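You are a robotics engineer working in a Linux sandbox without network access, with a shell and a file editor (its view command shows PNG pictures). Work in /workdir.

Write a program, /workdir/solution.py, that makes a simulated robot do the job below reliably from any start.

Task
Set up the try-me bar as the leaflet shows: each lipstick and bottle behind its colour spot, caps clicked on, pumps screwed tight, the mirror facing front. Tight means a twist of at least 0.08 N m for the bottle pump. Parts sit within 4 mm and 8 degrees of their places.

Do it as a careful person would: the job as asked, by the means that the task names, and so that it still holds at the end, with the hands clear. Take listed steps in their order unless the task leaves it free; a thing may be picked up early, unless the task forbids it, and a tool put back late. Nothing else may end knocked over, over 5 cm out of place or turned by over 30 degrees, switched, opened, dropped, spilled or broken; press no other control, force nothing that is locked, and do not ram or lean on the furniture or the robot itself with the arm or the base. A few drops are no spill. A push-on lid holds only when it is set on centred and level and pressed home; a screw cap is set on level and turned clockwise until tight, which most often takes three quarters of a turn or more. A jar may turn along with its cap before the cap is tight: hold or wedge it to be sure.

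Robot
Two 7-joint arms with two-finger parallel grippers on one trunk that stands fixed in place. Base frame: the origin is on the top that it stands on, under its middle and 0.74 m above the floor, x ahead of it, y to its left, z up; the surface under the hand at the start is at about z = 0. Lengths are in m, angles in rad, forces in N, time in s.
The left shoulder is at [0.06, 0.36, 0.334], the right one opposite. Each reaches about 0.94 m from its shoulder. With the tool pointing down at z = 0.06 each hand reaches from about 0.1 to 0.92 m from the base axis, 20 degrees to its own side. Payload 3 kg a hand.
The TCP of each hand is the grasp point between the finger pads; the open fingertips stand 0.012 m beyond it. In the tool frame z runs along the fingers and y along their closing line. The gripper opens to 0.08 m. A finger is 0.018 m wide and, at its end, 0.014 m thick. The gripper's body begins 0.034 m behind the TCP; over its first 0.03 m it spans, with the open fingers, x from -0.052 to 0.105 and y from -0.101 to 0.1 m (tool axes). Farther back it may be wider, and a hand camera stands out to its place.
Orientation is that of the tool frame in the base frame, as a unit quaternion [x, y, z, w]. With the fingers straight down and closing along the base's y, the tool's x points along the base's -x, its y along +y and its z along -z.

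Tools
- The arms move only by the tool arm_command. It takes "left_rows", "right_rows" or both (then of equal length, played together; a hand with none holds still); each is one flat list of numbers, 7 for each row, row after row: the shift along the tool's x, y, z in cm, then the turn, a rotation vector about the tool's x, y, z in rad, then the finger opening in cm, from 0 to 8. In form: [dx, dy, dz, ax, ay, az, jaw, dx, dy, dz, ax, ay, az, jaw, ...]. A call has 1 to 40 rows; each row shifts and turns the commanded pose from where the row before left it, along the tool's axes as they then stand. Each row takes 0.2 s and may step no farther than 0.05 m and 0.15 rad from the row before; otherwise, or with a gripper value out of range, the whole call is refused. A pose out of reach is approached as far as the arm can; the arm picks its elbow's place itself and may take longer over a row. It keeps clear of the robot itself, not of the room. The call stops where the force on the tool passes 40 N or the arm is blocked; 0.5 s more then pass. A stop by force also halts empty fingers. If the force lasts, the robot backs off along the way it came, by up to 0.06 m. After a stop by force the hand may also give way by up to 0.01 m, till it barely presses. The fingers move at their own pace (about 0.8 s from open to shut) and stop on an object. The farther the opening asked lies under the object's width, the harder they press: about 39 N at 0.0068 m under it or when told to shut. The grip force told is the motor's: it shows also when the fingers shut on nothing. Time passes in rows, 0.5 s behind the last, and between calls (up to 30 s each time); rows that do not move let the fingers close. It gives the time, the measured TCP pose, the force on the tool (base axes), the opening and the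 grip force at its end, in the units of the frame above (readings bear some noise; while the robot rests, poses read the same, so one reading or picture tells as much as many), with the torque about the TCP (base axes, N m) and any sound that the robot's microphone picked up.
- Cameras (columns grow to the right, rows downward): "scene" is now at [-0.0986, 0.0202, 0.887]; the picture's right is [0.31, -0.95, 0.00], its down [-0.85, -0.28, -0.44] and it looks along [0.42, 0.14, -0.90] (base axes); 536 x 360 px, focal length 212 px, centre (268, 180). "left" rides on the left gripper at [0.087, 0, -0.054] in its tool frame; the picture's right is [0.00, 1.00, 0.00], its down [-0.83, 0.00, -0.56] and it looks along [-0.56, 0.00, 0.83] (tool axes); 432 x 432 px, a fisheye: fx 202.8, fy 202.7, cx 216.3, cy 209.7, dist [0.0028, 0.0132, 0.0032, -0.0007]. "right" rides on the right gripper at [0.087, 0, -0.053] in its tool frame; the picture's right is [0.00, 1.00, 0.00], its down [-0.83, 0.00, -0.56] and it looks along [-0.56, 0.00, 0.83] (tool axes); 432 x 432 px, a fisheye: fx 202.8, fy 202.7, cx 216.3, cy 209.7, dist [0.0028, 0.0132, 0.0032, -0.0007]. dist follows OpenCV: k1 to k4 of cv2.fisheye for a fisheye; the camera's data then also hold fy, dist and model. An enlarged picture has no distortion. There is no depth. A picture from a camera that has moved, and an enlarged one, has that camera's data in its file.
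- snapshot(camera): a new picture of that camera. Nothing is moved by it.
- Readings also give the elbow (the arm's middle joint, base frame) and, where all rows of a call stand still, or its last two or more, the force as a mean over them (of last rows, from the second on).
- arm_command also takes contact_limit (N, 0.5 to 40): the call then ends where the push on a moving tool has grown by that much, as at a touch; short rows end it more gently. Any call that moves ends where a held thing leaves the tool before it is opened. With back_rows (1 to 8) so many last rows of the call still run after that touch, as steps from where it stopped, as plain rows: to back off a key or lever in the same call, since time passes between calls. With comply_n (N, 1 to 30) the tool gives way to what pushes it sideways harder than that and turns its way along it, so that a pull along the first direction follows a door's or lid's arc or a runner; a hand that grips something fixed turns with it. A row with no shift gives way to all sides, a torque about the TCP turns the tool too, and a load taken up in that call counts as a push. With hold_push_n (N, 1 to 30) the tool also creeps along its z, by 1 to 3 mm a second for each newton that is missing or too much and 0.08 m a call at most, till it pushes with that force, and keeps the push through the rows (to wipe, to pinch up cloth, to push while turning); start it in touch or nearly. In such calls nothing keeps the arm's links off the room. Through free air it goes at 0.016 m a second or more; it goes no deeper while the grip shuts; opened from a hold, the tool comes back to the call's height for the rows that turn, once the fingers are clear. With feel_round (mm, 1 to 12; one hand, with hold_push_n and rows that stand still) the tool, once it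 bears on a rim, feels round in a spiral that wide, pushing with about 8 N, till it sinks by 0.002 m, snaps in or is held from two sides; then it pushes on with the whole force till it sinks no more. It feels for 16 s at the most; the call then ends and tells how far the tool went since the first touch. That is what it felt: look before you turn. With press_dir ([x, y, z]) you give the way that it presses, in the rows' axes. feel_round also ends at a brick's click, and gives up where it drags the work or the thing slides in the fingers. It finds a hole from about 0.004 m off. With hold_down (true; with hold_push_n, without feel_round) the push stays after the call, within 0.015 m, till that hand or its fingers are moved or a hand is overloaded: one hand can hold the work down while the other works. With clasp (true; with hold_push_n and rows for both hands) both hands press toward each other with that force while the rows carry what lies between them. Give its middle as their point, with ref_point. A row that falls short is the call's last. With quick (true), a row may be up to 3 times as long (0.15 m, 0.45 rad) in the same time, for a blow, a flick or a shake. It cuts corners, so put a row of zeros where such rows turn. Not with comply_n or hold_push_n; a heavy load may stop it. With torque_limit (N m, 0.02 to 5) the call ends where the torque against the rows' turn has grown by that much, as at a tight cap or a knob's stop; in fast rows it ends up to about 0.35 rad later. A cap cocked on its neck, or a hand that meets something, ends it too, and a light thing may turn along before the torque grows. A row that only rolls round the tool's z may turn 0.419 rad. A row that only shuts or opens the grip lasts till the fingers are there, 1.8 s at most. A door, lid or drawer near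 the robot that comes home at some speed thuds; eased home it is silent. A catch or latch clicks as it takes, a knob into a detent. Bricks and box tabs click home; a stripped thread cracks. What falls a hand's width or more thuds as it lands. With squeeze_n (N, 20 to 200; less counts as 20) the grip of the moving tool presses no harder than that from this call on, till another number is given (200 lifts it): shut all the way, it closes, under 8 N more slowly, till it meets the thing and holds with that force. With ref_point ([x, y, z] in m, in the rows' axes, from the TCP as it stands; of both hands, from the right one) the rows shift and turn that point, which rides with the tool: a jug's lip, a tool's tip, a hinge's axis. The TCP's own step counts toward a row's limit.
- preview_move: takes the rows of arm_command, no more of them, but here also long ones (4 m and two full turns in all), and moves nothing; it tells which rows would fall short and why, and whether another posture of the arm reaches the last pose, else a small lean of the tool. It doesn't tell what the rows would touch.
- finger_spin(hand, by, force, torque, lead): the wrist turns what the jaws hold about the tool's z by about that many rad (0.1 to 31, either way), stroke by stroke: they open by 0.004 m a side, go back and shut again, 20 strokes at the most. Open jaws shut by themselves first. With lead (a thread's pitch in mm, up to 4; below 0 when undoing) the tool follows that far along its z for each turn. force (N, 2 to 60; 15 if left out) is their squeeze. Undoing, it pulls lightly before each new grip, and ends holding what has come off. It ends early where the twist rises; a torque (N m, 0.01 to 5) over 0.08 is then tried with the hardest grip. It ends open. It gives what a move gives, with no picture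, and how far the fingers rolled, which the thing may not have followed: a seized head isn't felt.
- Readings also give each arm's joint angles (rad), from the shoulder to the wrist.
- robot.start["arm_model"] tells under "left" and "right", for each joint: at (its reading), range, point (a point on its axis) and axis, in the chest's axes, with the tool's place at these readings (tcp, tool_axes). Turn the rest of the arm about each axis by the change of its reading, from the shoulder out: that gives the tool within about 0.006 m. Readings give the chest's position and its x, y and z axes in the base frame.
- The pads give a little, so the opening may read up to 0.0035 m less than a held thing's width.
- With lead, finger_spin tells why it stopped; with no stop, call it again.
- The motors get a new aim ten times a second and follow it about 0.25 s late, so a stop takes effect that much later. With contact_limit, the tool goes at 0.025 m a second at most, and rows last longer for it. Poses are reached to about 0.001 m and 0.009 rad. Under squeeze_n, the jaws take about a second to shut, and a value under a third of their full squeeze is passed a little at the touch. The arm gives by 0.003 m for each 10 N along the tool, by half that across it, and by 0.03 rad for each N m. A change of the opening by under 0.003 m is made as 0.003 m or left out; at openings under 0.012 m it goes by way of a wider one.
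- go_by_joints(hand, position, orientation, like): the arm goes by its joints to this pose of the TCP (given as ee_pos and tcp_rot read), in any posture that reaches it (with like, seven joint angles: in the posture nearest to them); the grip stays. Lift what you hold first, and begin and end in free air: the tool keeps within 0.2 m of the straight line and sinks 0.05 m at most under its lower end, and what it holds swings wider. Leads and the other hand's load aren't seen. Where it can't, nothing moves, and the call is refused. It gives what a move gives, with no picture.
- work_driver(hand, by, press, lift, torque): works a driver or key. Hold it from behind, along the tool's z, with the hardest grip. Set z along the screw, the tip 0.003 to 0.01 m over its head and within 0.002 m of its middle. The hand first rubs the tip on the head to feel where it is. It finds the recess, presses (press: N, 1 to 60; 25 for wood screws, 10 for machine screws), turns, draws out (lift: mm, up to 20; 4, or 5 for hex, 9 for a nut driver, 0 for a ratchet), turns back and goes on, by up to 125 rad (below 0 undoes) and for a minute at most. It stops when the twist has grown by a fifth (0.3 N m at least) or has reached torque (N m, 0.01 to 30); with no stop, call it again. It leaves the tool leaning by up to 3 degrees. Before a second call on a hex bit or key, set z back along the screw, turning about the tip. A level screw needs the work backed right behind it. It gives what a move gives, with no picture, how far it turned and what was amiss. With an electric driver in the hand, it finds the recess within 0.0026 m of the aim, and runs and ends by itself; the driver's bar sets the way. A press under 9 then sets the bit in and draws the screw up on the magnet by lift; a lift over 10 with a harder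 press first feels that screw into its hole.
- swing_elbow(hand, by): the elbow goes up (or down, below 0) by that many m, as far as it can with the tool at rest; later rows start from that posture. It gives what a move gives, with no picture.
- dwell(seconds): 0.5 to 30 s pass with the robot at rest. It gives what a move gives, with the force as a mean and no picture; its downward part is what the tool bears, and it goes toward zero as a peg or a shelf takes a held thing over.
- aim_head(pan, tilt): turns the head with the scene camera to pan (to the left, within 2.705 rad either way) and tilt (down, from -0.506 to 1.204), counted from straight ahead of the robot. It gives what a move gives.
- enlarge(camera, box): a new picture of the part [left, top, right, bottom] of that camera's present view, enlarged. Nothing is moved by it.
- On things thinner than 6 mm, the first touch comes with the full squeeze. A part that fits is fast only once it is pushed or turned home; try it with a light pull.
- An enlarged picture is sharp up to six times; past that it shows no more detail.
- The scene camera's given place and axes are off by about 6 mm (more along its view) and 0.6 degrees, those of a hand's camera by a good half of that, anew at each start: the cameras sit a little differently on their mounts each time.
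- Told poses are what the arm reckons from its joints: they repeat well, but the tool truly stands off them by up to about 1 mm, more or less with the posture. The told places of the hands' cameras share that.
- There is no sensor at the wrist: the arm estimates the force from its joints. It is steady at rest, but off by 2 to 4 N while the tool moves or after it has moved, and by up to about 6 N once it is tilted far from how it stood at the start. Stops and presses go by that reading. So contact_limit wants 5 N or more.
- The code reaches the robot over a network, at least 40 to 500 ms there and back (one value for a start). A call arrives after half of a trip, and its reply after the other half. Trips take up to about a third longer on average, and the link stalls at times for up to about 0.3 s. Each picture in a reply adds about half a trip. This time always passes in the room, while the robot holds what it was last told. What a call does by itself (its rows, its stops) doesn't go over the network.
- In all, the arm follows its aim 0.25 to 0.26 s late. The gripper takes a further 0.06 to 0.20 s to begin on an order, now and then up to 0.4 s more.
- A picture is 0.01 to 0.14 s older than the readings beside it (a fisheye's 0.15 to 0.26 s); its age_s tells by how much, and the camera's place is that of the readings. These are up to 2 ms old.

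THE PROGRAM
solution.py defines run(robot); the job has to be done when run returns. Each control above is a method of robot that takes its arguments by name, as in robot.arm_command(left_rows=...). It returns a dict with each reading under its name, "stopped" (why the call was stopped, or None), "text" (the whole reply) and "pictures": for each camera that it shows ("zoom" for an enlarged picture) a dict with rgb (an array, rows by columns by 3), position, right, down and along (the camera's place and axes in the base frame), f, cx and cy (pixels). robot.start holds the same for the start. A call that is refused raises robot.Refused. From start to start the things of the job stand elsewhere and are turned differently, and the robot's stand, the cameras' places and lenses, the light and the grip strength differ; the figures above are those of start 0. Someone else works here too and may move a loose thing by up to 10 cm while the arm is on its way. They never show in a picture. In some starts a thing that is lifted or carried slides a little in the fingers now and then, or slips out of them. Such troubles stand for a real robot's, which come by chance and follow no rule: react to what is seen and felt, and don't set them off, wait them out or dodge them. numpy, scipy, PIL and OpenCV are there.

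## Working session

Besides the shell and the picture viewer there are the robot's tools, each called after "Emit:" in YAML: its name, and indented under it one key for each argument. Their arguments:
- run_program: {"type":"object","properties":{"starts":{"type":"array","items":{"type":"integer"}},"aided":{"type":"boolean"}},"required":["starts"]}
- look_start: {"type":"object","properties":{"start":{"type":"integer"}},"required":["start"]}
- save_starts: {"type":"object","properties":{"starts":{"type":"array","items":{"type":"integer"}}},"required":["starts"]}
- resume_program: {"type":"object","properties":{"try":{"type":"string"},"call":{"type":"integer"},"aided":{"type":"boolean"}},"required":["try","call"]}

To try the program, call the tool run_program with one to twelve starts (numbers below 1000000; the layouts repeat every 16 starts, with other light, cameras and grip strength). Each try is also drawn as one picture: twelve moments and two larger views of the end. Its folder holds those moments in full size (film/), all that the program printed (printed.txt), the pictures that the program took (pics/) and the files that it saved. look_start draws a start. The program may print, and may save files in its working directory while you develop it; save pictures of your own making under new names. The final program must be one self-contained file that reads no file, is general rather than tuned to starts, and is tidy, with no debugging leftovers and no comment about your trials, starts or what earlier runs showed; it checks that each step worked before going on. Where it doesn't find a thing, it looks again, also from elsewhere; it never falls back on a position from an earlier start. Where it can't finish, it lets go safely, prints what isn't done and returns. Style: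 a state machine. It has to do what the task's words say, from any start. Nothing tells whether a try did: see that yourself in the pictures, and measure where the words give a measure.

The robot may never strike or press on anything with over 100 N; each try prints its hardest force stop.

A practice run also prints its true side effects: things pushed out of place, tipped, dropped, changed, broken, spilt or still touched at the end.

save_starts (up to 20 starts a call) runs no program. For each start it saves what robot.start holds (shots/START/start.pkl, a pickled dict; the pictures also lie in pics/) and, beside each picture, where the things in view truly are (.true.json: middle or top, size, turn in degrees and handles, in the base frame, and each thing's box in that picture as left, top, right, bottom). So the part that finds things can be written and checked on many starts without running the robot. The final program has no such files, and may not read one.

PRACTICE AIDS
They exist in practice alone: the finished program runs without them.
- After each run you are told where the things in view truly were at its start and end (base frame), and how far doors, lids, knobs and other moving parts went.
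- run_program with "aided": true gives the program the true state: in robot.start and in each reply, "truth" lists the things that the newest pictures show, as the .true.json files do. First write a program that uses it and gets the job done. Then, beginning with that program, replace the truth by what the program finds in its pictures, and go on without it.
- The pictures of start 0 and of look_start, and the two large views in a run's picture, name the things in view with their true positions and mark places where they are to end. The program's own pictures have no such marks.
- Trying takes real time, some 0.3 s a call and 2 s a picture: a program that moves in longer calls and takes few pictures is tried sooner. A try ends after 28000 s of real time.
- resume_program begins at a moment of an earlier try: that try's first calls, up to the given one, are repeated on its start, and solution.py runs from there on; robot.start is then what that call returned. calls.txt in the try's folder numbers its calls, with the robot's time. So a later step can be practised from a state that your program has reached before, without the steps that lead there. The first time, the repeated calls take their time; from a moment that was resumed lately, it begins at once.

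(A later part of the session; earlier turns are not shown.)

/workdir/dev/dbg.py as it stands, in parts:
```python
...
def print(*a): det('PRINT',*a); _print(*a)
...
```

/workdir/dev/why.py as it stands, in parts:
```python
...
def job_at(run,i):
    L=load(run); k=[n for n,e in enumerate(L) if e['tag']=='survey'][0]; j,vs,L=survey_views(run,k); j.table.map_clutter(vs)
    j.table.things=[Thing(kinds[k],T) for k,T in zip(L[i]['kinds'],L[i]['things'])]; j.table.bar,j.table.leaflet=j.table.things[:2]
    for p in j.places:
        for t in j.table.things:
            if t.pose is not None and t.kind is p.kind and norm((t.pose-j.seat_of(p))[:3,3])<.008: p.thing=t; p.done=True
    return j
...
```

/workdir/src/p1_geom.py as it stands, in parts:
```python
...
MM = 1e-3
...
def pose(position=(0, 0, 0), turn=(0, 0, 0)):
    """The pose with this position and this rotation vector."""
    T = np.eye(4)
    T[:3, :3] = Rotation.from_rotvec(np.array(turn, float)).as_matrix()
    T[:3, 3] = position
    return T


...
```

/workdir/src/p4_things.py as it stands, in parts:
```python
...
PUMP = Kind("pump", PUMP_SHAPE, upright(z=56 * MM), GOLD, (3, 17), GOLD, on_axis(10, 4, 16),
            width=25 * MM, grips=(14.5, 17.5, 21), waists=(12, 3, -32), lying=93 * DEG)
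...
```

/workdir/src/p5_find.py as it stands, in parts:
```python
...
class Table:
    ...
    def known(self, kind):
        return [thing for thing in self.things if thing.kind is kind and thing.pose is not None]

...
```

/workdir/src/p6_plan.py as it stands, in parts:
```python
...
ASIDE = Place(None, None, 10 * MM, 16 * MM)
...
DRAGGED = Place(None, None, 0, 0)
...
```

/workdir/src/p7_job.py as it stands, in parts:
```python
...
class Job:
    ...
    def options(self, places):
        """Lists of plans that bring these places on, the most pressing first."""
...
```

Emit:
resume_program:
  try: "038_start87"
  call: 1672
  aided: true

```text
start 87: the program ran to its end; ended at 3286 s after 9 calls; force stops 0; side effects: none; picture: runs/040_start87/film.png
truly, at the start (base frame, m): try-me bar middle [0.36, -0.032, 0.016], turned -93.0 degrees; ruby tester lipstick middle [0.444, 0.254, 0.035], turned -82.0 degrees; coral tester lipstick middle [0.197, 0.046, 0.035], turned -88.0 degrees; petal tester lipstick middle [0.323, 0.151, 0.035], turned -119.0 degrees; plum tester lipstick middle [0.233, 0.241, 0.035], turned -39.0 degrees; buff tester bottle middle [0.41, -0.38, 0.037], turned -107.0 degrees; pecan tester bottle middle [0.415, -0.242, 0.037], turned -67.0 degrees; tester mirror middle [0.36, 0.324, 0.067], turned -113.0 degrees; swab pot middle [0.536, -0.282, 0.039], turned 107.0 degrees; lipstick cap middle [0.247, 0.054, 0.021], turned -89.0 degrees; lipstick cap middle [0.229, -0.031, 0.021], turned 72.0 degrees; lipstick cap middle [0.316, -0.223, 0.021], turned 68.0 degrees; lipstick cap middle [0.167, -0.128, 0.021], turned 70.0 degrees; bottle pump middle [0.332, -0.325, 0.052], turned -112.0 degrees; bottle pump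 middle [0.308, -0.384, 0.052], turned -112.0 degrees; try-me bar leaflet middle [0.582, -0.016, 0.133], turned -90.0 degrees
truly, at the end (base frame, m): try-me bar middle [0.36, -0.032, 0.016], turned -93.0 degrees; ruby tester lipstick middle [0.338, 0.068, 0.051], turned -3.0 degrees; coral tester lipstick middle [0.282, -0.234, 0.01], turned -170.0 degrees; petal tester lipstick middle [0.331, -0.063, 0.051], turned -3.0 degrees; plum tester lipstick middle [0.327, -0.13, 0.051], turned 177.0 degrees; buff tester bottle middle [0.407, 0.077, 0.047], turned 87.0 degrees; pecan tester bottle middle [0.403, 0.011, 0.047], turned -93.0 degrees; tester mirror middle [0.407, -0.072, 0.073], turned -93.0 degrees; swab pot middle [0.394, -0.147, 0.051], turned 59.0 degrees; lipstick cap middle [0.111, -0.515, 0.011], turned -125.0 degrees; lipstick cap middle [0.167, -0.128, 0.021], turned 70.0 degrees; bottle pump middle [0.407, 0.077, 0.074], turned 147.0 degrees; bottle pump middle [0.403, 0.011, 0.074], turned -153.0 degrees
left [ 46. 840. 450.] [-1.53 -0.26 -0.06  2.05 -0.02  1.35  0.02]
right [ 26. 119. 449.] [-0.33  0.5   2.19  2.03 -0.41  1.44  0.34]
play 11 [234.  87. 450.] [-0.63  0.63  2.12  2.03 -0.53  1.49  0.44] []
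left [ 46. 840. 450.] [-1.53 -0.26 -0.06  2.05 -0.02  1.35  0.02]
right [  46. -840.  450.] [-1.55 -0.26 -0.04  2.05 -0.01  1.34  0.01]
```

```bash
cd /workdir; grep -n "pump" runs/038_start81/detail.txt | grep -v "^.*seen#" | head -30 | cut -c1-230; echo; grep -n "pump" runs/038_start83/detail.txt | grep -v "seen#" | head -30 | cut -c1-230; cat dev/ld.py | head -40; cat dev/drop4.py
```

```text
36:== t=330.0 pump->pump of the pecan bottle left cost 9.0 h14 tilt-0 w25 at [ 203. -121.] cpu 3.1
50:== t=396.4 pump->pump of the pecan bottle left cost 6.1 h14 tilt-0 w25 at [401. 148.] cpu 0.3
53:== t=422.2 pump->pump of the buff bottle left cost 9.1 h14 tilt-0 w25 at [ 223. -182.] cpu 1.5
60:PRINT DROP pump row front bot.pum[274. 133.  14.]/93
74:  round#65+4 pump lead [279 120  22] like 0.67 at [274.4 133.7  13.6] lean 93 axis [ 0.09 -0.99 -0.05] cpu 10
107:PRINT choose: the pump is not in sight, or not in reach
116:  round#95+4 pump lead [279 120  22] like 0.65 at [274.4 133.7  13.6] lean 93 axis [ 0.09 -0.99 -0.05] cpu 10
118:PRINT choose: the pump is not in sight, or not in reach
127:  round#111+4 pump lead [279 115  22] like 0.63 at [274.3 133.7  13.6] lean 93 axis [ 0.09 -0.99 -0.05] cpu 10
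129:PRINT choose: the pump is not in sight, or not in reach
138:  round#128+4 pump lead [279 120  16] like 0.66 at [274.4 133.8  13.6] lean 93 axis [ 0.09 -0.99 -0.05] cpu 10
148:  MOVED bottle pump [0.27 0.13 0.01] tilt 93 from [array([ 0.2 , -0.12,  0.05]), array([ 0.22, -0.18,  0.05])] seen at seat/measure_load 135
416:PRINT Not done: pump of the buff bottle, pump of the pecan bottle

63:== t=614.6 pump->pump of the buff bottle left cost 8.4 h14 tilt-0 w25 at [ 275. -149.] cpu 3.9
77:== t=675.4 pump->pump of the buff bottle left cost 6.1 h14 tilt-0 w25 at [385. 164.] cpu 0.3
80:== t=700.3 pump->pump of the pecan bottle left cost 8.8 h14 tilt-0 w25 at [ 278. -213.] cpu 2.6
87:PRINT DROP pump row end bot.pum[447. 350.  14.]/93
101:  round#102+4 pump lead [454 340  16] like 0.56 at [448.4 350.3  13.6] lean 93 axis [ 0.15 -0.99 -0.05] cpu 10
103:== t=840.4 pump->drag left cost 29.8 h11 tilt-22 w25 at [449. 346.] cpu 3.5 FALLEN 93 lean 15/15 to [447. 362.  13.]
108:  round#108+4 pump lead [446 366  13] like 0.60 at [450.4 353.2  13.6] lean 93 axis [ 0.08 -1.   -0.05] cpu 10
110:== t=895.4 pump->drag left cost 32.6 h12 tilt-32 w25 at [451. 349.] cpu 4.0 FALLEN 93 lean 15/15 to [449. 365.  13.]
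115:  round#114+4 pump lead [449 369  13] like 0.60 at [453.5 353.6  13.6] lean 93 axis [ 0.02 -1.   -0.05] cpu 9
117:== t=952.8 pump->drag left cost 35.7 h10 tilt-15 w25 at [454. 349.] cpu 3.7 FALLEN 93 lean 15/15 to [453. 389.  13.]
122:  round#120+4 pump lead [452 393  13] like 0.30 at [455.1 358.5  13.6] lean 93 axis [-0.04 -1.   -0.05] cpu 8
123:PRINT inspect: the pump is not where it was put
133:  round#137+4 pump lead [454 335  22] like 0.60 at [454.9 354.3  13.6] lean 93 axis [-0.04 -1.   -0.05] cpu 10
135:== t=1115.2 pump->drag left cost 41.6 h10 tilt-12 w25 at [455. 350.] cpu 3.5 FALLEN 93 lean 15/15 to [456. 390.  13.]
140:  round#143+4 pump lead [456 394  13] like 0.25 at [455.9 362.2  13.5] lean 93 axis [-0.04 -1.   -0.05] cpu 7
141:PRINT inspect: the pump is not where it was put
151:  round#160+4 pump lead [459 340  16] like 0.57 at [455.7 357.3  13.6] lean 93 axis [-0.05 -1.   -0.05] cpu 8
153:== t=1280.2 pump->drag left cost 42.7 h9 tilt-11 w25 at [456. 353.] cpu 3.5 FALLEN 93 lean 15/15 to [458. 393.  13.]
158:  round#166+4 pump lead [457 397  13] like 0.52 at [456.6 361.1  13.6] lean 93 axis [-0.09 -0.99 -0.05] cpu 7
160:== t=1337.9 pump->pump of the buff bottle left cost 6.1 h14 tilt-0 w25 at [385. 164.] cpu 3.8
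164:PRINT choose: the pump is not in sight, or not in reach
173:  round#185+4 pump lead [459 345  10] like 0.59 at [456.6 360.7  13.6] lean 93 axis [-0.09 -0.99 -0.05] cpu 8
175:PRINT choose: the pump is not in sight, or not in reach
184:  round#202+4 pump lead [459 345  16] like 0.59 at [456.6 360.6  13.6] lean 93 axis [-0.09 -0.99 -0.05] cpu 9
186:PRINT choose: the pump is not in sight, or not in reach
195:  round#218+4 pump lead [459 345  16] like 0.57 at [456.6 360.6  13.6] lean 93 axis [-0.1  -0.99 -0.05] cpu 9
202:  MOVED bottle pump [0.46 0.36 0.01] tilt 94 from [array([ 0.27, -0.15,  0.05]), array([ 0.28, -0.21,  0.05])] seen at seat/measure_load 225
225:== t=1814.8 pump->drag left cost 28.6 h8 tilt-54 w25 at [456. 356.] cpu 4.4 FALLEN 93 lean 0/0 to [459. 388.  13.]
230:  round#236+4 pump lead [459 392  13] like 0.52 at [457.3 362.5  13.6] lean 93 axis [-0.1  -0.99 -0.05] cpu 9
232:== t=1864.5 pump->drag left cost 28.6 h8 tilt-54 w25 at [457. 358.] cpu 4.4 FALLEN 93 lean 0/0 to [460. 390.  13.]
from pl import *
def survey_views(run,i):
    L=load(run); j=fake_job(run,i+1); vs=[]; k=i
    while L[k]['tag'].startswith('survey') and (k==i or L[k]['tag']!='survey'):
        e=L[k]; k-=1
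        if 'backdrop' in e['tag']: continue
        j.rig.readings=e['readings']
        vs.append(view_of(e).behind([STAND,*([a.column for a in j.rig.arms if a.side==e['hand']] or [p for a in j.rig.arms for p in a.body()])]))
    return j,vs,L
def one(c):
    run,n,true=c; L=load(run); i=[k for k,e in enumerate(L) if e['tag']=='survey'][n]
    j,vs,L=survey_views(run,i); o=''
    for th in j.table.things:
        if th.pose is None and th.kind.badge:
            k=j.table.things.index(th); th.trace=[e['things'][k] for e in L[:i] if len(e['things'])>k and e['things'][k] is not None][-1]
            o+=f'{run}#{i} {th.kind.name} true {true} leads {[np.int32(p/MM).tolist() for p in j.table.leads(vs,th)]}\n'; break
    f=j.table.strange_room(vs); low=f[...,:2].mean(-1)-f[...,3:].mean(-1); r=blurred(low,2.5)-blurred(low,8); p=peaks(r,10,.1,5)
    print(o,'   strange',[(np.int32(a[:2]/MM).tolist(),round(float(b),2)) for a,b in zip(TABLE_TOP[p],r[p])],flush=True)
if __name__=='__main__':
    import multiprocessing as mp
    cv2.setNumThreads(1)
    mp.Pool(2).map(one,[('034_start212',n,(57,-173)) for n in (2,3,4)]+[('031_start64',n,(682,-122)) for n in (1,2,3)]+[('031_start66',2,(478,53)),('031_start69',3,(266,-310))],1)

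# ---- dev harness: drop things on purpose
import random as _random
TRUTH=('inspect','measure_load')
_carry=Job.carry
CHANCE={'bottle':.2,'pump':.2,'pot':.4,'mirror':.3,'lipstick':.35,'cap':.55}
def _truth(j):
    out=[]
    for cam in ('scene','left','right') if 'truth' in j.rig.robot.start else ():
        for t in j.rig.robot.snapshot(camera=cam)['truth']:
            if not any(t['name']==u['name'] and norm(np.array(t['centre'])-u['centre'])<.004 for u in out): out.append(t)
    return out
def _lying(j): return ' '.join(f"{t['name'].split()[0][:3]}.{t['name'].split()[-1][:3]}{np.round(np.array(t['centre'])/MM,1)}/{t['tilt']}" for t in _truth(j) if t['tilt']>7 and t['name'].split()[-1] in('bottle','pump','pot','mirror','lipstick','cap'))
def _drop(j):
    p=j.plan; arm=p.arm; R=j.__dict__.setdefault('rnd',_random.Random(int(j.table.bar.pose[0,3]*1e8)))
    kind=p.thing.kind; n=j.__dict__.setdefault('carried',[]); w=kind.name.split()[-1]
    first=p.thing not in n; n.append(p.thing)
    if not first or p.thing.moves or lean_of(p.thing.trace)>.2 or R.random()>CHANCE[w] or j.__dict__.get('drops',0)>=4 or j.rig.readings['t']>2800: return _carry(j)
    j.drops=j.__dict__.get('drops',0)+1
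    rel=j.relief(); bar=j.table.bar.pose; U=R.uniform
    regions={'base':lambda:(U(-.01,.08),R.choice([-1,1])*U(.1,.2)),'bar':lambda:apply(bar,(U(-.13,.13),U(-.06,.0),0))[:2],'gap':lambda:apply(bar,(U(-.14,.14),U(.095,.12),0))[:2],
             'end':lambda:apply(bar,(R.choice([-1,-1,1])*U(.165,.19),U(-.05,.09),0))[:2],'front':lambda:apply(bar,(U(-.14,.14),U(-.11,-.09),0))[:2],'wall':lambda:(j.rig.wall[0,3]-U(.06,.14),R.choice([U(-.3,-.17),U(.36,.46)]))}
    name=R.choice({'bottle':['gap','wall','end'],'pump':['base','end','front','bar'],'pot':['gap','wall','end'],'mirror':['end','wall'],'lipstick':['end','end','bar','base','front'],'cap':['base','base','bar','front']}[w])
    skin=np.concatenate([hand_shape(80).skin(8*MM),apply(j.in_hand,kind.shape.skin(4*MM))]); best=[]
    for _ in range(400):
        T=upright(*regions[name](),0,U(0,6.3))@DOWN@pose(turn=(0,R.choice([-.6,.6]),0))@pose(-apply(j.in_hand,kind.shape.middle))
        T=raised(T,rel.sunk(np.concatenate([apply(T,skin),arm.underside(T)]))[3]+.015)
        if strain(arm,T)<6: best.append(T)
        if len(best)>3: break
    if not best: j.drops-=1; return _carry(j)
    j.travel(arm,min(best,key=lambda T:T[2,3])); arm.grip(p.width+.03); j.rig.act('dwell',seconds=3); k=name
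    print('DROP',kind.name,'row',k,_lying(j))
    raise Setback('lost')
Job.carry=_drop
_choose=Job.choose
def choose(j):
    if any(t.fallen for t in j.wanted(j.places)): det('  TRUE',_lying(j))
    return _choose(j) if j.rig.readings['t']<3600 else State.FINISH
Job.choose=choose


def _screw(j): j.plan.place.setbacks=99; j.plan.arm.move(raised(j.plan.arm.aim,.06)); return State.CHOOSE
Job.screw=_screw
```

```bash
cd /workdir/dev; cat > w2.py <<'E'
from why import *
import time
for run,i in (('038_start81',70),('038_start83',107)):
    j=job_at(run,i)
    for p in j.steps[1]:
        p.done=False
    print(run,[(t.kind.name,np.int32(t.pose[:3,3]/MM).tolist(),t.fallen) for t in j.table.known(PUMP)])
    t0=time.time()
    for k,pl in enumerate(j.options(j.steps[1])):
        if pl:
            p=min(pl,key=lambda p:p.cost); print(k,len(pl),p.cost,p.thing.kind.name,p.arm.side,np.round(p.hold[:3,3]/MM),'drag' if p.place is DRAGGED else 'aside' if p.place is ASIDE else 'seat',None if p.goal is None else np.round(p.goal[:3,3]/MM),time.time()-t0); break
    else: print('none')
E
timeout 300 python3 w2.py; sed -n 70,80p ../runs/038_start81/detail.txt | cut -c1-200
```

```text
038_start81 [('pump', [401, 147, 77], np.True_), ('pump', [274, 129, 13], True)]
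6 8 68.57122851079183 pump left [27.  1. 11.] drag [266. 128.  13.] 2.3844850063323975
038_start83 [('pump', [449, 345, 13], True), ('pump', [385, 164, 77], np.True_)]
5 88 104.95868488149397 pump left [  2.  -0. -32.] aside [ 444. -248.   14.] 13.337987184524536
  seen#64 buff bottle 0.78
  seen#64 pump 0.25
  seen#64 pump 0.21
survey t=547.9 wall 0.736 bar[366  97] lea[499 145] pec[401 147] buf[394 213] rub[382 363] cor[286 307] pet[391 299] plu[259 361] pum[ 213 -151] pum[401 147] pum LOST mir[312 499] mir[312 499] swa[ 51
  round#65+4 pump lead [279 120  22] like 0.67 at [274.4 133.7  13.6] lean 93 axis [ 0.09 -0.99 -0.05] cpu 10
  TRUE bot.pum[274. 133.  14.]/93
== t=580.2 cap->aside left cost 74.4 h32 tilt-0 w20 at [245.  30.] cpu 10.8
  close#70 reach share 0.76 [-2.5  0.4  0. ][ 0. -0.  0.]
  close#71 reach share 0.71 [ 0.3 -0.  -0. ][ 0. -0.  0.]
    t=627.6 l {'contact': 6} p=[243.4  31.   30.7] F=[-1.9, 0.4, 2.9] o=30.8/0.1  
    t=631.4 l {'squeeze': 25} p=[243.4  31.1  31.9] F=[-2.0, -0.1, 2.6] o=20.6/23.5  
```

```bash
cd /workdir; cat src/p*.py > solution.py; awk 'length>120{print FILENAME": "FNR": "length}' solution.py; python3 -m pyflakes solution.py 2>&1 | head; python3 - <<'E'
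import ast,re,collections
s=open('solution.py').read(); t=ast.parse(s)
words=collections.Counter(re.findall(r'[A-Za-z_]\w*',s))
defs=set()
for n in ast.walk(t):
    if isinstance(n,(ast.FunctionDef,ast.ClassDef)): defs.add(n.name)
    if isinstance(n,ast.Name) and isinstance(n.ctx,ast.Store): defs.add(n.id)
    if isinstance(n,ast.Attribute) and isinstance(n.ctx,ast.Store): defs.add(n.attr)
    if isinstance(n,(ast.Import,ast.ImportFrom)): defs|={a.asname or a.name for a in n.names}
print([d for d in defs if words[d]<2])
# unused args/locals
for f in ast.walk(t):
    if isinstance(f,ast.FunctionDef):
        loads={n.id for n in ast.walk(f) if isinstance(n,ast.Name) and isinstance(n.ctx,ast.Load)}
        st={n.id for n in ast.walk(f) if isinstance(n,ast.Name) and isinstance(n.ctx,ast.Store)}|{a.arg for a in f.args.args}
        u=st-loads-{'_','self'}
        if u: print(f.name,u)
E
grep -n -i "truth\|open(\|pickle\|debug\|trial\|start [0-9]" solution.py; python3 -c "import solution"; rm -rf __pycache__; wc solution.py; cp solution.py dev/old/final_041.py
```

```text
python3.13: No module named pyflakes
['choose', 'drag', 'screw', 'finish', 'click', 'carry', 'prepare', 'approach', 'recover', 'inspect', 'examine', 'verify', 'set_down', 'release']
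edges {'eye'}
  2149  13651 109367 solution.py
```

Emit:
run_program:
  starts: [220,221,222,223,224,225,226,227,228,229]

```text
start 220: the program ran to its end; ended at 1461 s after 658 calls; force stops 0; side effects: none; picture: runs/041_start220/film.png
truly, at the start (base frame, m): try-me bar middle [0.369, 0.055, 0.016], turned -85.0 degrees; ruby tester lipstick middle [0.464, 0.237, 0.035], turned -68.0 degrees; coral tester lipstick middle [0.246, 0.227, 0.035], turned -136.0 degrees; petal tester lipstick middle [0.401, 0.272, 0.035], turned -105.0 degrees; plum tester lipstick middle [0.299, 0.264, 0.035], turned -5.0 degrees; buff tester bottle middle [0.344, -0.186, 0.037], turned -101.0 degrees; pecan tester bottle middle [0.419, -0.188, 0.037], turned -89.0 degrees; tester mirror middle [0.477, 0.428, 0.067], turned -93.0 degrees; swab pot middle [0.574, -0.225, 0.039], turned 62.0 degrees; lipstick cap middle [0.228, 0.143, 0.021], turned 116.0 degrees; bottle pump middle [0.227, -0.137, 0.052], turned -109.0 degrees; bottle pump middle [0.206, -0.198, 0.052], turned -109.0 degrees; mirror rest middle [0.474, 0.428, 0.011], turned -93.0 degrees; try-me bar leaflet middle [0.614, 0.063, 0.133], turned -84.0 degrees
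truly, at the end (base frame, m): try-me bar middle [0.369, 0.055, 0.016], turned -85.0 degrees; ruby tester lipstick middle [0.334, 0.151, 0.051], turned 95.0 degrees; coral tester lipstick middle [0.339, 0.085, 0.051], turned 94.0 degrees; petal tester lipstick middle [0.344, 0.019, 0.051], turned 5.0 degrees; plum tester lipstick middle [0.35, -0.046, 0.051], turned -175.0 degrees; buff tester bottle middle [0.4, 0.17, 0.047], turned -175.0 degrees; pecan tester bottle middle [0.405, 0.104, 0.047], turned -85.0 degrees; tester mirror middle [0.427, 0.023, 0.073], turned -85.0 degrees; swab pot middle [0.418, -0.054, 0.051], turned 21.0 degrees; lipstick cap middle [0.35, -0.046, 0.073], turned 108.0 degrees; lipstick cap middle [0.344, 0.019, 0.073], turned -23.0 degrees; lipstick cap middle [0.339, 0.085, 0.073], turned 160.0 degrees; lipstick cap middle [0.334, 0.151, 0.073], turned 33.0 degrees; bottle pump middle [0.4, 0.17, 0.068], turned 39.0 degrees; bottle pump middle [0.405, 0.104, 0.068], turned -53.0 degrees
reach: the cap is not where it should be
The try-me bar is set up.

start 221: the program ran to its end; ended at 1378 s after 709 calls; force stops 0; side effects: none; picture: runs/041_start221/film.png
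truly, at the start (base frame, m): try-me bar middle [0.305, 0.061, 0.016], turned -90.0 degrees; ruby tester lipstick middle [0.345, 0.367, 0.035], turned -94.0 degrees; coral tester lipstick middle [0.302, 0.312, 0.035], turned -129.0 degrees; petal tester lipstick middle [0.423, 0.26, 0.035], turned -86.0 degrees; plum tester lipstick middle [0.229, 0.271, 0.035], turned 61.0 degrees; buff tester bottle middle [0.36, -0.22, 0.037], turned -87.0 degrees; pecan tester bottle middle [0.427, -0.043, 0.037], turned -59.0 degrees; tester mirror middle [0.285, 0.478, 0.067], turned -80.0 degrees; swab pot middle [0.431, -0.157, 0.039], turned 110.0 degrees; lipstick cap middle [0.137, 0.096, 0.021], turned 89.0 degrees; lipstick cap middle [0.195, 0.194, 0.021], turned 75.0 degrees; lipstick cap middle [0.181, 0.085, 0.021], turned 75.0 degrees; lipstick cap middle [0.159, -0.009, 0.021], turned 70.0 degrees; bottle pump middle [0.259, -0.134, 0.052], turned -73.0 degrees; bottle pump middle [0.278, -0.196, 0.052], turned -73.0 degrees; try-me bar leaflet middle [0.588, 0.108, 0.133], turned -92.0 degrees
truly, at the end (base frame, m): try-me bar middle [0.305, 0.061, 0.016], turned -90.0 degrees; ruby tester lipstick middle [0.278, 0.159, 0.051], turned 180.0 degrees; coral tester lipstick middle [0.277, 0.093, 0.051], turned -1.0 degrees; petal tester lipstick middle [0.277, 0.028, 0.051], turned -90.0 degrees; plum tester lipstick middle [0.276, -0.038, 0.051], turned 0.0 degrees; buff tester bottle middle [0.345, 0.172, 0.047], turned -89.0 degrees; pecan tester bottle middle [0.345, 0.106, 0.047], turned -90.0 degrees; tester mirror middle [0.356, 0.024, 0.073], turned -90.0 degrees; swab pot middle [0.344, -0.052, 0.051], turned 111.0 degrees; lipstick cap middle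 [0.278, 0.159, 0.073], turned 0.0 degrees; lipstick cap middle [0.276, -0.038, 0.073], turned 72.0 degrees; lipstick cap middle [0.277, 0.028, 0.073], turned 72.0 degrees; lipstick cap middle [0.277, 0.093, 0.073], turned -63.0 degrees; bottle pump middle [0.345, 0.106, 0.068], turned 165.0 degrees; bottle pump middle [0.345, 0.172, 0.068], turned 170.0 degrees; shipping label middle [0.17, 0.74, 0.075], turned -90.0 degrees
reach: the cap is not where it should be
The try-me bar is set up.

start 222: the program ran to its end; ended at 1329 s after 648 calls; force stops 0; side effects: none; picture: runs/041_start222/film.png
truly, at the start (base frame, m): try-me bar middle [0.367, 0.017, 0.016], turned -92.0 degrees; ruby tester lipstick middle [0.386, 0.346, 0.035], turned -88.0 degrees; coral tester lipstick middle [0.276, 0.275, 0.035], turned -138.0 degrees; petal tester lipstick middle [0.302, 0.2, 0.035], turned 51.0 degrees; plum tester lipstick middle [0.38, 0.261, 0.035], turned 74.0 degrees; buff tester bottle middle [0.412, -0.261, 0.037], turned -90.0 degrees; pecan tester bottle middle [0.394, -0.172, 0.037], turned -86.0 degrees; tester mirror middle [0.426, 0.443, 0.067], turned -94.0 degrees; swab pot middle [0.523, -0.137, 0.039], turned -84.0 degrees; lipstick cap middle [0.246, 0.085, 0.021], turned 62.0 degrees; lipstick cap middle [0.247, 0.033, 0.021], turned 74.0 degrees; bottle pump middle [0.323, -0.178, 0.052], turned -108.0 degrees; bottle pump middle [0.303, -0.239, 0.052], turned -108.0 degrees; try-me bar leaflet middle [0.611, 0.114, 0.133], turned -94.0 degrees; broad security case middle [0.445, -0.39, 0.038], turned -86.0 degrees; mirror rest middle [0.423, 0.444, 0.011], turned -94.0 degrees
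truly, at the end (base frame, m): try-me bar middle [0.367, 0.017, 0.016], turned -92.0 degrees; ruby tester lipstick middle [0.342, 0.117, 0.051], turned -2.0 degrees; coral tester lipstick middle [0.341, 0.05, 0.051], turned 88.0 degrees; petal tester lipstick middle [0.338, -0.015, 0.051], turned -2.0 degrees; plum tester lipstick middle [0.336, -0.081, 0.051], turned -92.0 degrees; buff tester bottle middle [0.411, 0.128, 0.047], turned 89.0 degrees; pecan tester bottle middle [0.409, 0.062, 0.047], turned 90.0 degrees; tester mirror middle [0.418, -0.02, 0.073], turned -92.0 degrees; swab pot middle [0.404, -0.096, 0.051], turned 4.0 degrees; lipstick cap middle [0.338, -0.015, 0.073], turned 123.0 degrees; lipstick cap middle [0.342, 0.117, 0.073], turned 74.0 degrees; lipstick cap middle [0.341, 0.05, 0.073], turned 117.0 degrees; lipstick cap middle [0.336, -0.081, 0.073], turned 96.0 degrees; bottle pump middle [0.409, 0.062, 0.068], turned 30.0 degrees; bottle pump middle [0.411, 0.128, 0.068], turned 29.0 degrees
reach: the cap is not where it should be
The try-me bar is set up.

start 223: the program ran to its end; ended at 1259 s after 626 calls; force stops 0; side effects: none; picture: runs/041_start223/film.png
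truly, at the start (base frame, m): try-me bar middle [0.327, 0.017, 0.016], turned -92.0 degrees; ruby tester lipstick middle [0.358, 0.317, 0.035], turned -74.0 degrees; coral tester lipstick middle [0.201, 0.173, 0.035], turned -133.0 degrees; petal tester lipstick middle [0.325, 0.191, 0.035], turned -91.0 degrees; plum tester lipstick middle [0.223, 0.234, 0.035], turned -78.0 degrees; buff tester bottle middle [0.512, -0.255, 0.037], turned 33.0 degrees; pecan tester bottle middle [0.37, -0.201, 0.037], turned -50.0 degrees; tester mirror middle [0.281, 0.355, 0.067], turned -97.0 degrees; swab pot middle [0.41, -0.27, 0.039], turned 108.0 degrees; lipstick cap middle [0.116, 0.03, 0.021], turned 82.0 degrees; lipstick cap middle [0.173, 0.064, 0.021], turned 69.0 degrees; lipstick cap middle [0.176, 0.021, 0.021], turned -35.0 degrees; lipstick cap middle [0.11, -0.034, 0.021], turned -122.0 degrees; bottle pump middle [0.294, -0.194, 0.052], turned -95.0 degrees; bottle pump middle [0.289, -0.258, 0.052], turned -95.0 degrees; try-me bar leaflet middle [0.526, 0.07, 0.133], turned -87.0 degrees
truly, at the end (base frame, m): try-me bar middle [0.327, 0.017, 0.016], turned -92.0 degrees; ruby tester lipstick middle [0.303, 0.117, 0.051], turned 88.0 degrees; coral tester lipstick middle [0.3, 0.051, 0.051], turned 178.0 degrees; petal tester lipstick middle [0.299, -0.015, 0.051], turned -1.0 degrees; plum tester lipstick middle [0.296, -0.08, 0.051], turned 178.0 degrees; buff tester bottle middle [0.37, 0.128, 0.047], turned 90.0 degrees; pecan tester bottle middle [0.369, 0.062, 0.047], turned -1.0 degrees; tester mirror middle [0.381, -0.02, 0.073], turned -92.0 degrees; swab pot middle [0.364, -0.096, 0.051], turned 92.0 degrees; lipstick cap middle [0.303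, 0.117, 0.073], turned 114.0 degrees; lipstick cap middle [0.299, -0.015, 0.073], turned -4.0 degrees; lipstick cap middle [0.3, 0.051, 0.073], turned -8.0 degrees; lipstick cap middle [0.296, -0.08, 0.073], turned 147.0 degrees; bottle pump middle [0.37, 0.128, 0.068], turned 36.0 degrees; bottle pump middle [0.369, 0.062, 0.068], turned 153.0 degrees
The try-me bar is set up.

start 224: the program ran to its end; ended at 1386 s after 698 calls; force stops 0; side effects: none; picture: runs/041_start224/film.png
truly, at the start (base frame, m): try-me bar middle [0.369, 0.036, 0.016], turned -95.0 degrees; ruby tester lipstick middle [0.454, 0.269, 0.035], turned -114.0 degrees; coral tester lipstick middle [0.334, 0.216, 0.035], turned -17.0 degrees; petal tester lipstick middle [0.386, 0.258, 0.035], turned -124.0 degrees; plum tester lipstick middle [0.253, 0.235, 0.035], turned -99.0 degrees; buff tester bottle middle [0.543, -0.147, 0.037], turned -104.0 degrees; pecan tester bottle middle [0.318, -0.178, 0.037], turned 139.0 degrees; tester mirror middle [0.416, 0.469, 0.067], turned -95.0 degrees; swab pot middle [0.607, -0.157, 0.039], turned 51.0 degrees; lipstick cap middle [0.248, 0.11, 0.021], turned 140.0 degrees; lipstick cap middle [0.215, 0.054, 0.021], turned 85.0 degrees; lipstick cap middle [0.25, -0.031, 0.021], turned 82.0 degrees; bottle pump middle [0.185, -0.155, 0.052], turned -52.0 degrees; bottle pump middle [0.224, -0.206, 0.052], turned -52.0 degrees; try-me bar leaflet middle [0.589, 0.127, 0.133], turned -90.0 degrees; mirror rest middle [0.413, 0.469, 0.011], turned -95.0 degrees
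truly, at the end (base frame, m): try-me bar middle [0.369, 0.036, 0.016], turned -95.0 degrees; ruby tester lipstick middle [0.35, 0.137, 0.051], turned -95.0 degrees; coral tester lipstick middle [0.344, 0.072, 0.051], turned 85.0 degrees; petal tester lipstick middle [0.339, 0.006, 0.051], turned 176.0 degrees; plum tester lipstick middle [0.333, -0.06, 0.051], turned 85.0 degrees; buff tester bottle middle [0.418, 0.145, 0.047], turned -93.0 degrees; pecan tester bottle middle [0.413, 0.079, 0.047], turned -94.0 degrees; tester mirror middle [0.418, -0.004, 0.073], turned -94.0 degrees; swab pot middle [0.4, -0.079, 0.051], turned 47.0 degrees; lipstick cap middle [0.35, 0.137, 0.073], turned 132.0 degrees; lipstick cap middle [0.344, 0.072, 0.073], turned -134.0 degrees; lipstick cap middle [0.333, -0.06, 0.073], turned 75.0 degrees; lipstick cap middle [0.339, 0.006, 0.073], turned -58.0 degrees; bottle pump middle [0.418, 0.145, 0.068], turned 27.0 degrees; bottle pump middle [0.413, 0.079, 0.068], turned 61.0 degrees
reach: the cap is not where it should be
The try-me bar is set up.

start 225: the program ran to its end; ended at 1505 s after 680 calls; force stops 0; side effects: none; picture: runs/041_start225/film.png
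truly, at the start (base frame, m): try-me bar middle [0.366, 0.098, 0.016], turned -84.0 degrees; ruby tester lipstick middle [0.382, 0.364, 0.035], turned -84.0 degrees; coral tester lipstick middle [0.287, 0.307, 0.035], turned -119.0 degrees; petal tester lipstick middle [0.391, 0.298, 0.035], turned -73.0 degrees; plum tester lipstick middle [0.259, 0.361, 0.035], turned -73.0 degrees; buff tester bottle middle [0.354, -0.248, 0.037], turned -114.0 degrees; pecan tester bottle middle [0.389, -0.18, 0.037], turned -83.0 degrees; tester mirror middle [0.315, 0.497, 0.067], turned -121.0 degrees; swab pot middle [0.514, -0.15, 0.039], turned 26.0 degrees; lipstick cap middle [0.182, 0.128, 0.021], turned 80.0 degrees; lipstick cap middle [0.204, 0.047, 0.021], turned 81.0 degrees; lipstick cap middle [0.245, 0.03, 0.021], turned 93.0 degrees; lipstick cap middle [0.185, -0.014, 0.021], turned 86.0 degrees; bottle pump middle [0.203, -0.122, 0.052], turned -71.0 degrees; bottle pump middle [0.224, -0.182, 0.052], turned -71.0 degrees; try-me bar leaflet middle [0.595, 0.136, 0.133], turned -96.0 degrees
truly, at the end (base frame, m): try-me bar middle [0.366, 0.098, 0.016], turned -84.0 degrees; ruby tester lipstick middle [0.327, 0.193, 0.051], turned 96.0 degrees; coral tester lipstick middle [0.334, 0.128, 0.051], turned 96.0 degrees; petal tester lipstick middle [0.342, 0.062, 0.051], turned 6.0 degrees; plum tester lipstick middle [0.349, -0.004, 0.051], turned -84.0 degrees; buff tester bottle middle [0.394, 0.213, 0.047], turned -82.0 degrees; pecan tester bottle middle [0.401, 0.148, 0.047], turned -83.0 degrees; tester mirror middle [0.422, 0.067, 0.073], turned -84.0 degrees; swab pot middle [0.418, -0.009, 0.051], turned -13.0 degrees; lipstick cap middle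 [0.334, 0.128, 0.073], turned -46.0 degrees; lipstick cap middle [0.342, 0.062, 0.073], turned 146.0 degrees; lipstick cap middle [0.327, 0.193, 0.073], turned 106.0 degrees; lipstick cap middle [0.349, -0.004, 0.073], turned -39.0 degrees; bottle pump middle [0.401, 0.148, 0.068], turned 173.0 degrees; bottle pump middle [0.394, 0.213, 0.068], turned 82.0 degrees
reach: the cap is not where it should be
The try-me bar is set up.

start 226: the program ran to its end; ended at 1338 s after 646 calls; force stops 0; side effects: none; picture: runs/041_start226/film.png
truly, at the start (base frame, m): try-me bar middle [0.367, 0.031, 0.016], turned -92.0 degrees; ruby tester lipstick middle [0.367, 0.223, 0.035], turned -55.0 degrees; coral tester lipstick middle [0.257, 0.253, 0.035], turned 59.0 degrees; petal tester lipstick middle [0.428, 0.292, 0.035], turned -92.0 degrees; plum tester lipstick middle [0.28, 0.316, 0.035], turned 85.0 degrees; buff tester bottle middle [0.431, -0.309, 0.037], turned -75.0 degrees; pecan tester bottle middle [0.386, -0.162, 0.037], turned -82.0 degrees; tester mirror middle [0.446, 0.419, 0.067], turned -121.0 degrees; swab pot middle [0.508, -0.233, 0.039], turned 117.0 degrees; lipstick cap middle [0.217, 0.064, 0.021], turned 76.0 degrees; bottle pump middle [0.279, -0.209, 0.052], turned -114.0 degrees; bottle pump middle [0.253, -0.267, 0.052], turned -114.0 degrees; try-me bar leaflet middle [0.586, 0.115, 0.133], turned -85.0 degrees; mirror rest middle [0.443, 0.421, 0.011], turned -121.0 degrees; broad security case middle [0.445, -0.39, 0.038], turned -86.0 degrees; slim security case middle [0.445, -0.495, 0.046], turned -98.0 degrees
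truly, at the end (base frame, m): try-me bar middle [0.367, 0.031, 0.016], turned -92.0 degrees; ruby tester lipstick middle [0.343, 0.131, 0.051], turned 178.0 degrees; coral tester lipstick middle [0.34, 0.066, 0.051], turned -93.0 degrees; petal tester lipstick middle [0.338, -0.001, 0.051], turned -92.0 degrees; plum tester lipstick middle [0.335, -0.066, 0.051], turned -92.0 degrees; buff tester bottle middle [0.411, 0.142, 0.047], turned -92.0 degrees; pecan tester bottle middle [0.409, 0.076, 0.047], turned 89.0 degrees; tester mirror middle [0.418, -0.007, 0.073], turned -92.0 degrees; swab pot middle [0.402, -0.083, 0.051], turned 25.0 degrees; lipstick cap middle [0.343, 0.131, 0.073], turned -39.0 degrees; lipstick cap middle [0.338, -0.001, 0.073], turned 118.0 degrees; lipstick cap middle [0.34, 0.066, 0.073], turned 143.0 degrees; lipstick cap middle [0.335, -0.066, 0.073], turned 143.0 degrees; bottle pump middle [0.411, 0.142, 0.068], turned 33.0 degrees; bottle pump middle [0.409, 0.076, 0.068], turned 3.0 degrees
The try-me bar is set up.

start 227: the program ran to its end; ended at 1253 s after 641 calls; force stops 0; side effects: none; picture: runs/041_start227/film.png
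truly, at the start (base frame, m): try-me bar middle [0.35, 0.051, 0.016], turned -87.0 degrees; ruby tester lipstick middle [0.242, 0.251, 0.035], turned -95.0 degrees; coral tester lipstick middle [0.2, 0.199, 0.035], turned -167.0 degrees; petal tester lipstick middle [0.291, 0.259, 0.035], turned 40.0 degrees; plum tester lipstick middle [0.274, 0.346, 0.035], turned -51.0 degrees; buff tester bottle middle [0.35, -0.312, 0.037], turned -110.0 degrees; pecan tester bottle middle [0.359, -0.146, 0.037], turned -80.0 degrees; tester mirror middle [0.392, 0.463, 0.067], turned -94.0 degrees; swab pot middle [0.544, -0.166, 0.039], turned 125.0 degrees; lipstick cap middle [0.143, 0.128, 0.021], turned 42.0 degrees; lipstick cap middle [0.216, 0.109, 0.021], turned 92.0 degrees; lipstick cap middle [0.183, 0.039, 0.021], turned 67.0 degrees; lipstick cap middle [0.203, -0.005, 0.021], turned 87.0 degrees; bottle pump middle [0.274, -0.15, 0.052], turned -87.0 degrees; bottle pump middle [0.278, -0.214, 0.052], turned -87.0 degrees; try-me bar leaflet middle [0.566, 0.129, 0.133], turned -88.0 degrees
truly, at the end (base frame, m): try-me bar middle [0.35, 0.051, 0.016], turned -87.0 degrees; ruby tester lipstick middle [0.317, 0.149, 0.051], turned -177.0 degrees; coral tester lipstick middle [0.32, 0.083, 0.051], turned 93.0 degrees; petal tester lipstick middle [0.324, 0.017, 0.051], turned 2.0 degrees; plum tester lipstick middle [0.326, -0.05, 0.051], turned 3.0 degrees; buff tester bottle middle [0.385, 0.164, 0.047], turned -86.0 degrees; pecan tester bottle middle [0.387, 0.098, 0.047], turned 94.0 degrees; tester mirror middle [0.406, 0.017, 0.073], turned -87.0 degrees; swab pot middle [0.395, -0.06, 0.051], turned 68.0 degrees; lipstick cap middle [0.317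, 0.149, 0.073], turned 27.0 degrees; lipstick cap middle [0.324, 0.017, 0.073], turned 81.0 degrees; lipstick cap middle [0.32, 0.083, 0.073], turned -129.0 degrees; lipstick cap middle [0.326, -0.05, 0.073], turned -46.0 degrees; bottle pump middle [0.385, 0.164, 0.068], turned 36.0 degrees; bottle pump middle [0.387, 0.098, 0.068], turned 160.0 degrees
The try-me bar is set up.

start 228: the program ran to its end; ended at 1230 s after 634 calls; force stops 0; side effects: none; picture: runs/041_start228/film.png
truly, at the start (base frame, m): try-me bar middle [0.35, -0.011, 0.016], turned -111.0 degrees; ruby tester lipstick middle [0.332, 0.274, 0.035], turned 94.0 degrees; coral tester lipstick middle [0.148, 0.077, 0.035], turned -130.0 degrees; petal tester lipstick middle [0.268, 0.183, 0.035], turned -60.0 degrees; plum tester lipstick middle [0.155, 0.145, 0.035], turned -63.0 degrees; buff tester bottle middle [0.321, -0.367, 0.037], turned -93.0 degrees; pecan tester bottle middle [0.439, -0.21, 0.037], turned -72.0 degrees; tester mirror middle [0.43, 0.274, 0.067], turned -81.0 degrees; swab pot middle [0.455, -0.301, 0.039], turned 84.0 degrees; lipstick cap middle [0.201, 0.14, 0.021], turned 97.0 degrees; bottle pump middle [0.285, -0.214, 0.052], turned -98.0 degrees; bottle pump middle [0.276, -0.278, 0.052], turned -98.0 degrees; mirror rest middle [0.427, 0.273, 0.011], turned -81.0 degrees; try-me bar leaflet middle [0.593, 0.025, 0.133], turned -91.0 degrees; broad security case middle [0.395, -0.44, 0.038], turned -86.0 degrees; pump holder middle [0.28, -0.246, 0.028], turned -98.0 degrees
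truly, at the end (base frame, m): try-me bar middle [0.35, -0.01, 0.016], turned -111.0 degrees; ruby tester lipstick middle [0.361, 0.092, 0.051], turned -111.0 degrees; coral tester lipstick middle [0.336, 0.031, 0.051], turned -21.0 degrees; petal tester lipstick middle [0.312, -0.031, 0.051], turned -111.0 degrees; plum tester lipstick middle [0.288, -0.092, 0.051], turned -111.0 degrees; buff tester bottle middle [0.428, 0.079, 0.047], turned -111.0 degrees; pecan tester bottle middle [0.404, 0.018, 0.047], turned -110.0 degrees; tester mirror middle [0.382, -0.062, 0.072], turned -111.0 degrees; swab pot middle [0.346, -0.129, 0.051], turned 48.0 degrees; lipstick cap middle [0.312, -0.031, 0.073], turned -63.0 degrees; lipstick cap middle [0.361, 0.092, 0.073], turned 20.0 degrees; lipstick cap middle [0.288, -0.092, 0.073], turned -63.0 degrees; lipstick cap middle [0.336, 0.031, 0.073], turned 20.0 degrees; bottle pump middle [0.428, 0.079, 0.068], turned 9.0 degrees; bottle pump middle [0.404, 0.018, 0.068], turned 40.0 degrees
The try-me bar is set up.

start 229: the program ran to its end; ended at 1730 s after 704 calls; force stops 0; side effects: none; picture: runs/041_start229/film.png
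truly, at the start (base frame, m): try-me bar middle [0.325, 0.063, 0.016], turned -95.0 degrees; ruby tester lipstick middle [0.363, 0.247, 0.035], turned -75.0 degrees; coral tester lipstick middle [0.217, 0.28, 0.035], turned -103.0 degrees; petal tester lipstick middle [0.443, 0.16, 0.035], turned -85.0 degrees; plum tester lipstick middle [0.292, 0.387, 0.035], turned -81.0 degrees; buff tester bottle middle [0.327, -0.249, 0.037], turned -112.0 degrees; pecan tester bottle middle [0.292, -0.184, 0.037], turned -54.0 degrees; tester mirror middle [0.467, 0.358, 0.067], turned -76.0 degrees; swab pot middle [0.404, -0.149, 0.039], turned 164.0 degrees; lipstick cap middle [0.17, 0.221, 0.021], turned 7.0 degrees; lipstick cap middle [0.196, 0.171, 0.021], turned 125.0 degrees; lipstick cap middle [0.158, 0.082, 0.021], turned 72.0 degrees; bottle pump middle [0.171, -0.152, 0.052], turned -53.0 degrees; bottle pump middle [0.209, -0.203, 0.052], turned -53.0 degrees; try-me bar leaflet middle [0.581, 0.058, 0.133], turned -87.0 degrees; mirror rest middle [0.464, 0.357, 0.011], turned -76.0 degrees
truly, at the end (base frame, m): try-me bar middle [0.325, 0.063, 0.016], turned -95.0 degrees; ruby tester lipstick middle [0.305, 0.165, 0.051], turned -95.0 degrees; coral tester lipstick middle [0.3, 0.098, 0.051], turned -5.0 degrees; petal tester lipstick middle [0.294, 0.032, 0.051], turned -95.0 degrees; plum tester lipstick middle [0.287, -0.033, 0.051], turned 85.0 degrees; buff tester bottle middle [0.375, 0.171, 0.047], turned -94.0 degrees; pecan tester bottle middle [0.369, 0.105, 0.047], turned -4.0 degrees; tester mirror middle [0.373, 0.022, 0.073], turned -95.0 degrees; swab pot middle [0.354, -0.052, 0.051], turned 160.0 degrees; lipstick cap middle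 [0.294, 0.032, 0.073], turned -100.0 degrees; lipstick cap middle [0.3, 0.098, 0.073], turned 123.0 degrees; lipstick cap middle [0.287, -0.033, 0.073], turned -100.0 degrees; lipstick cap middle [0.305, 0.165, 0.073], turned -40.0 degrees; bottle pump middle [0.375, 0.171, 0.068], turned 176.0 degrees; bottle pump middle [0.369, 0.105, 0.068], turned 27.0 degrees; shipping label middle [0.17, 0.74, 0.075], turned -90.0 degrees
The try-me bar is set up.
```

```bash
cd /workdir; cat dev/seats.py; ls runs/041_start220; cat runs/041_start220/printed.txt
```

```text
import sys,re,glob
f=lambda s:re.sub(r'\s+',' ',s).replace('[ ','[').replace(' ]',']')
for run in sorted(glob.glob(f'/workdir/runs/{sys.argv[1]}/detail.txt')):
    out='#'+run.split('/')[-2]; t=''
    for l in open(run):
        t=(re.search(r't=(\d+)',l) or [0,t])[1]
        if l.startswith('=='):
            m=re.search(r't=\S+ (\S+).*->(.*) (left|right) cost (\S+) h(\S+) tilt(\S+) w(\d+)',l); head=f" | {m[1][:3]}{'*'*(m[2]=='aside')}{m[3][0].upper()}{float(m[4]):.0f}"+(f"t{m[6]}" if int(m[6]) else '')+'E'*(m[7]=='70')
        elif 'grip#' in l: out+=head
        elif 'load#' in l:
            z=float(re.search(r'\[(.*?)\]',l)[1].split()[2])
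            if z>1.2: out+=f' slid{z:.0f}'
        elif l.startswith('  short'): z=float(l.split()[1]); out+=f' {z:.0f}' if z>1.5 or z<-2.5 else '.'
        elif "'contact': 19" in l or "'contact': 25" in l: out+='!'
        elif 'UNREACH' in l: out+=' U'
        elif 'PRINT' in l or 'thud' in l: out+=' <'+f(l).replace('PRINT ','')[-110:]+f'@{t}>'
    print(out)
calls.txt
film
film.png
pics
printed.txt
solution.py
reach: the cap is not where it should be
The try-me bar is set up.
```

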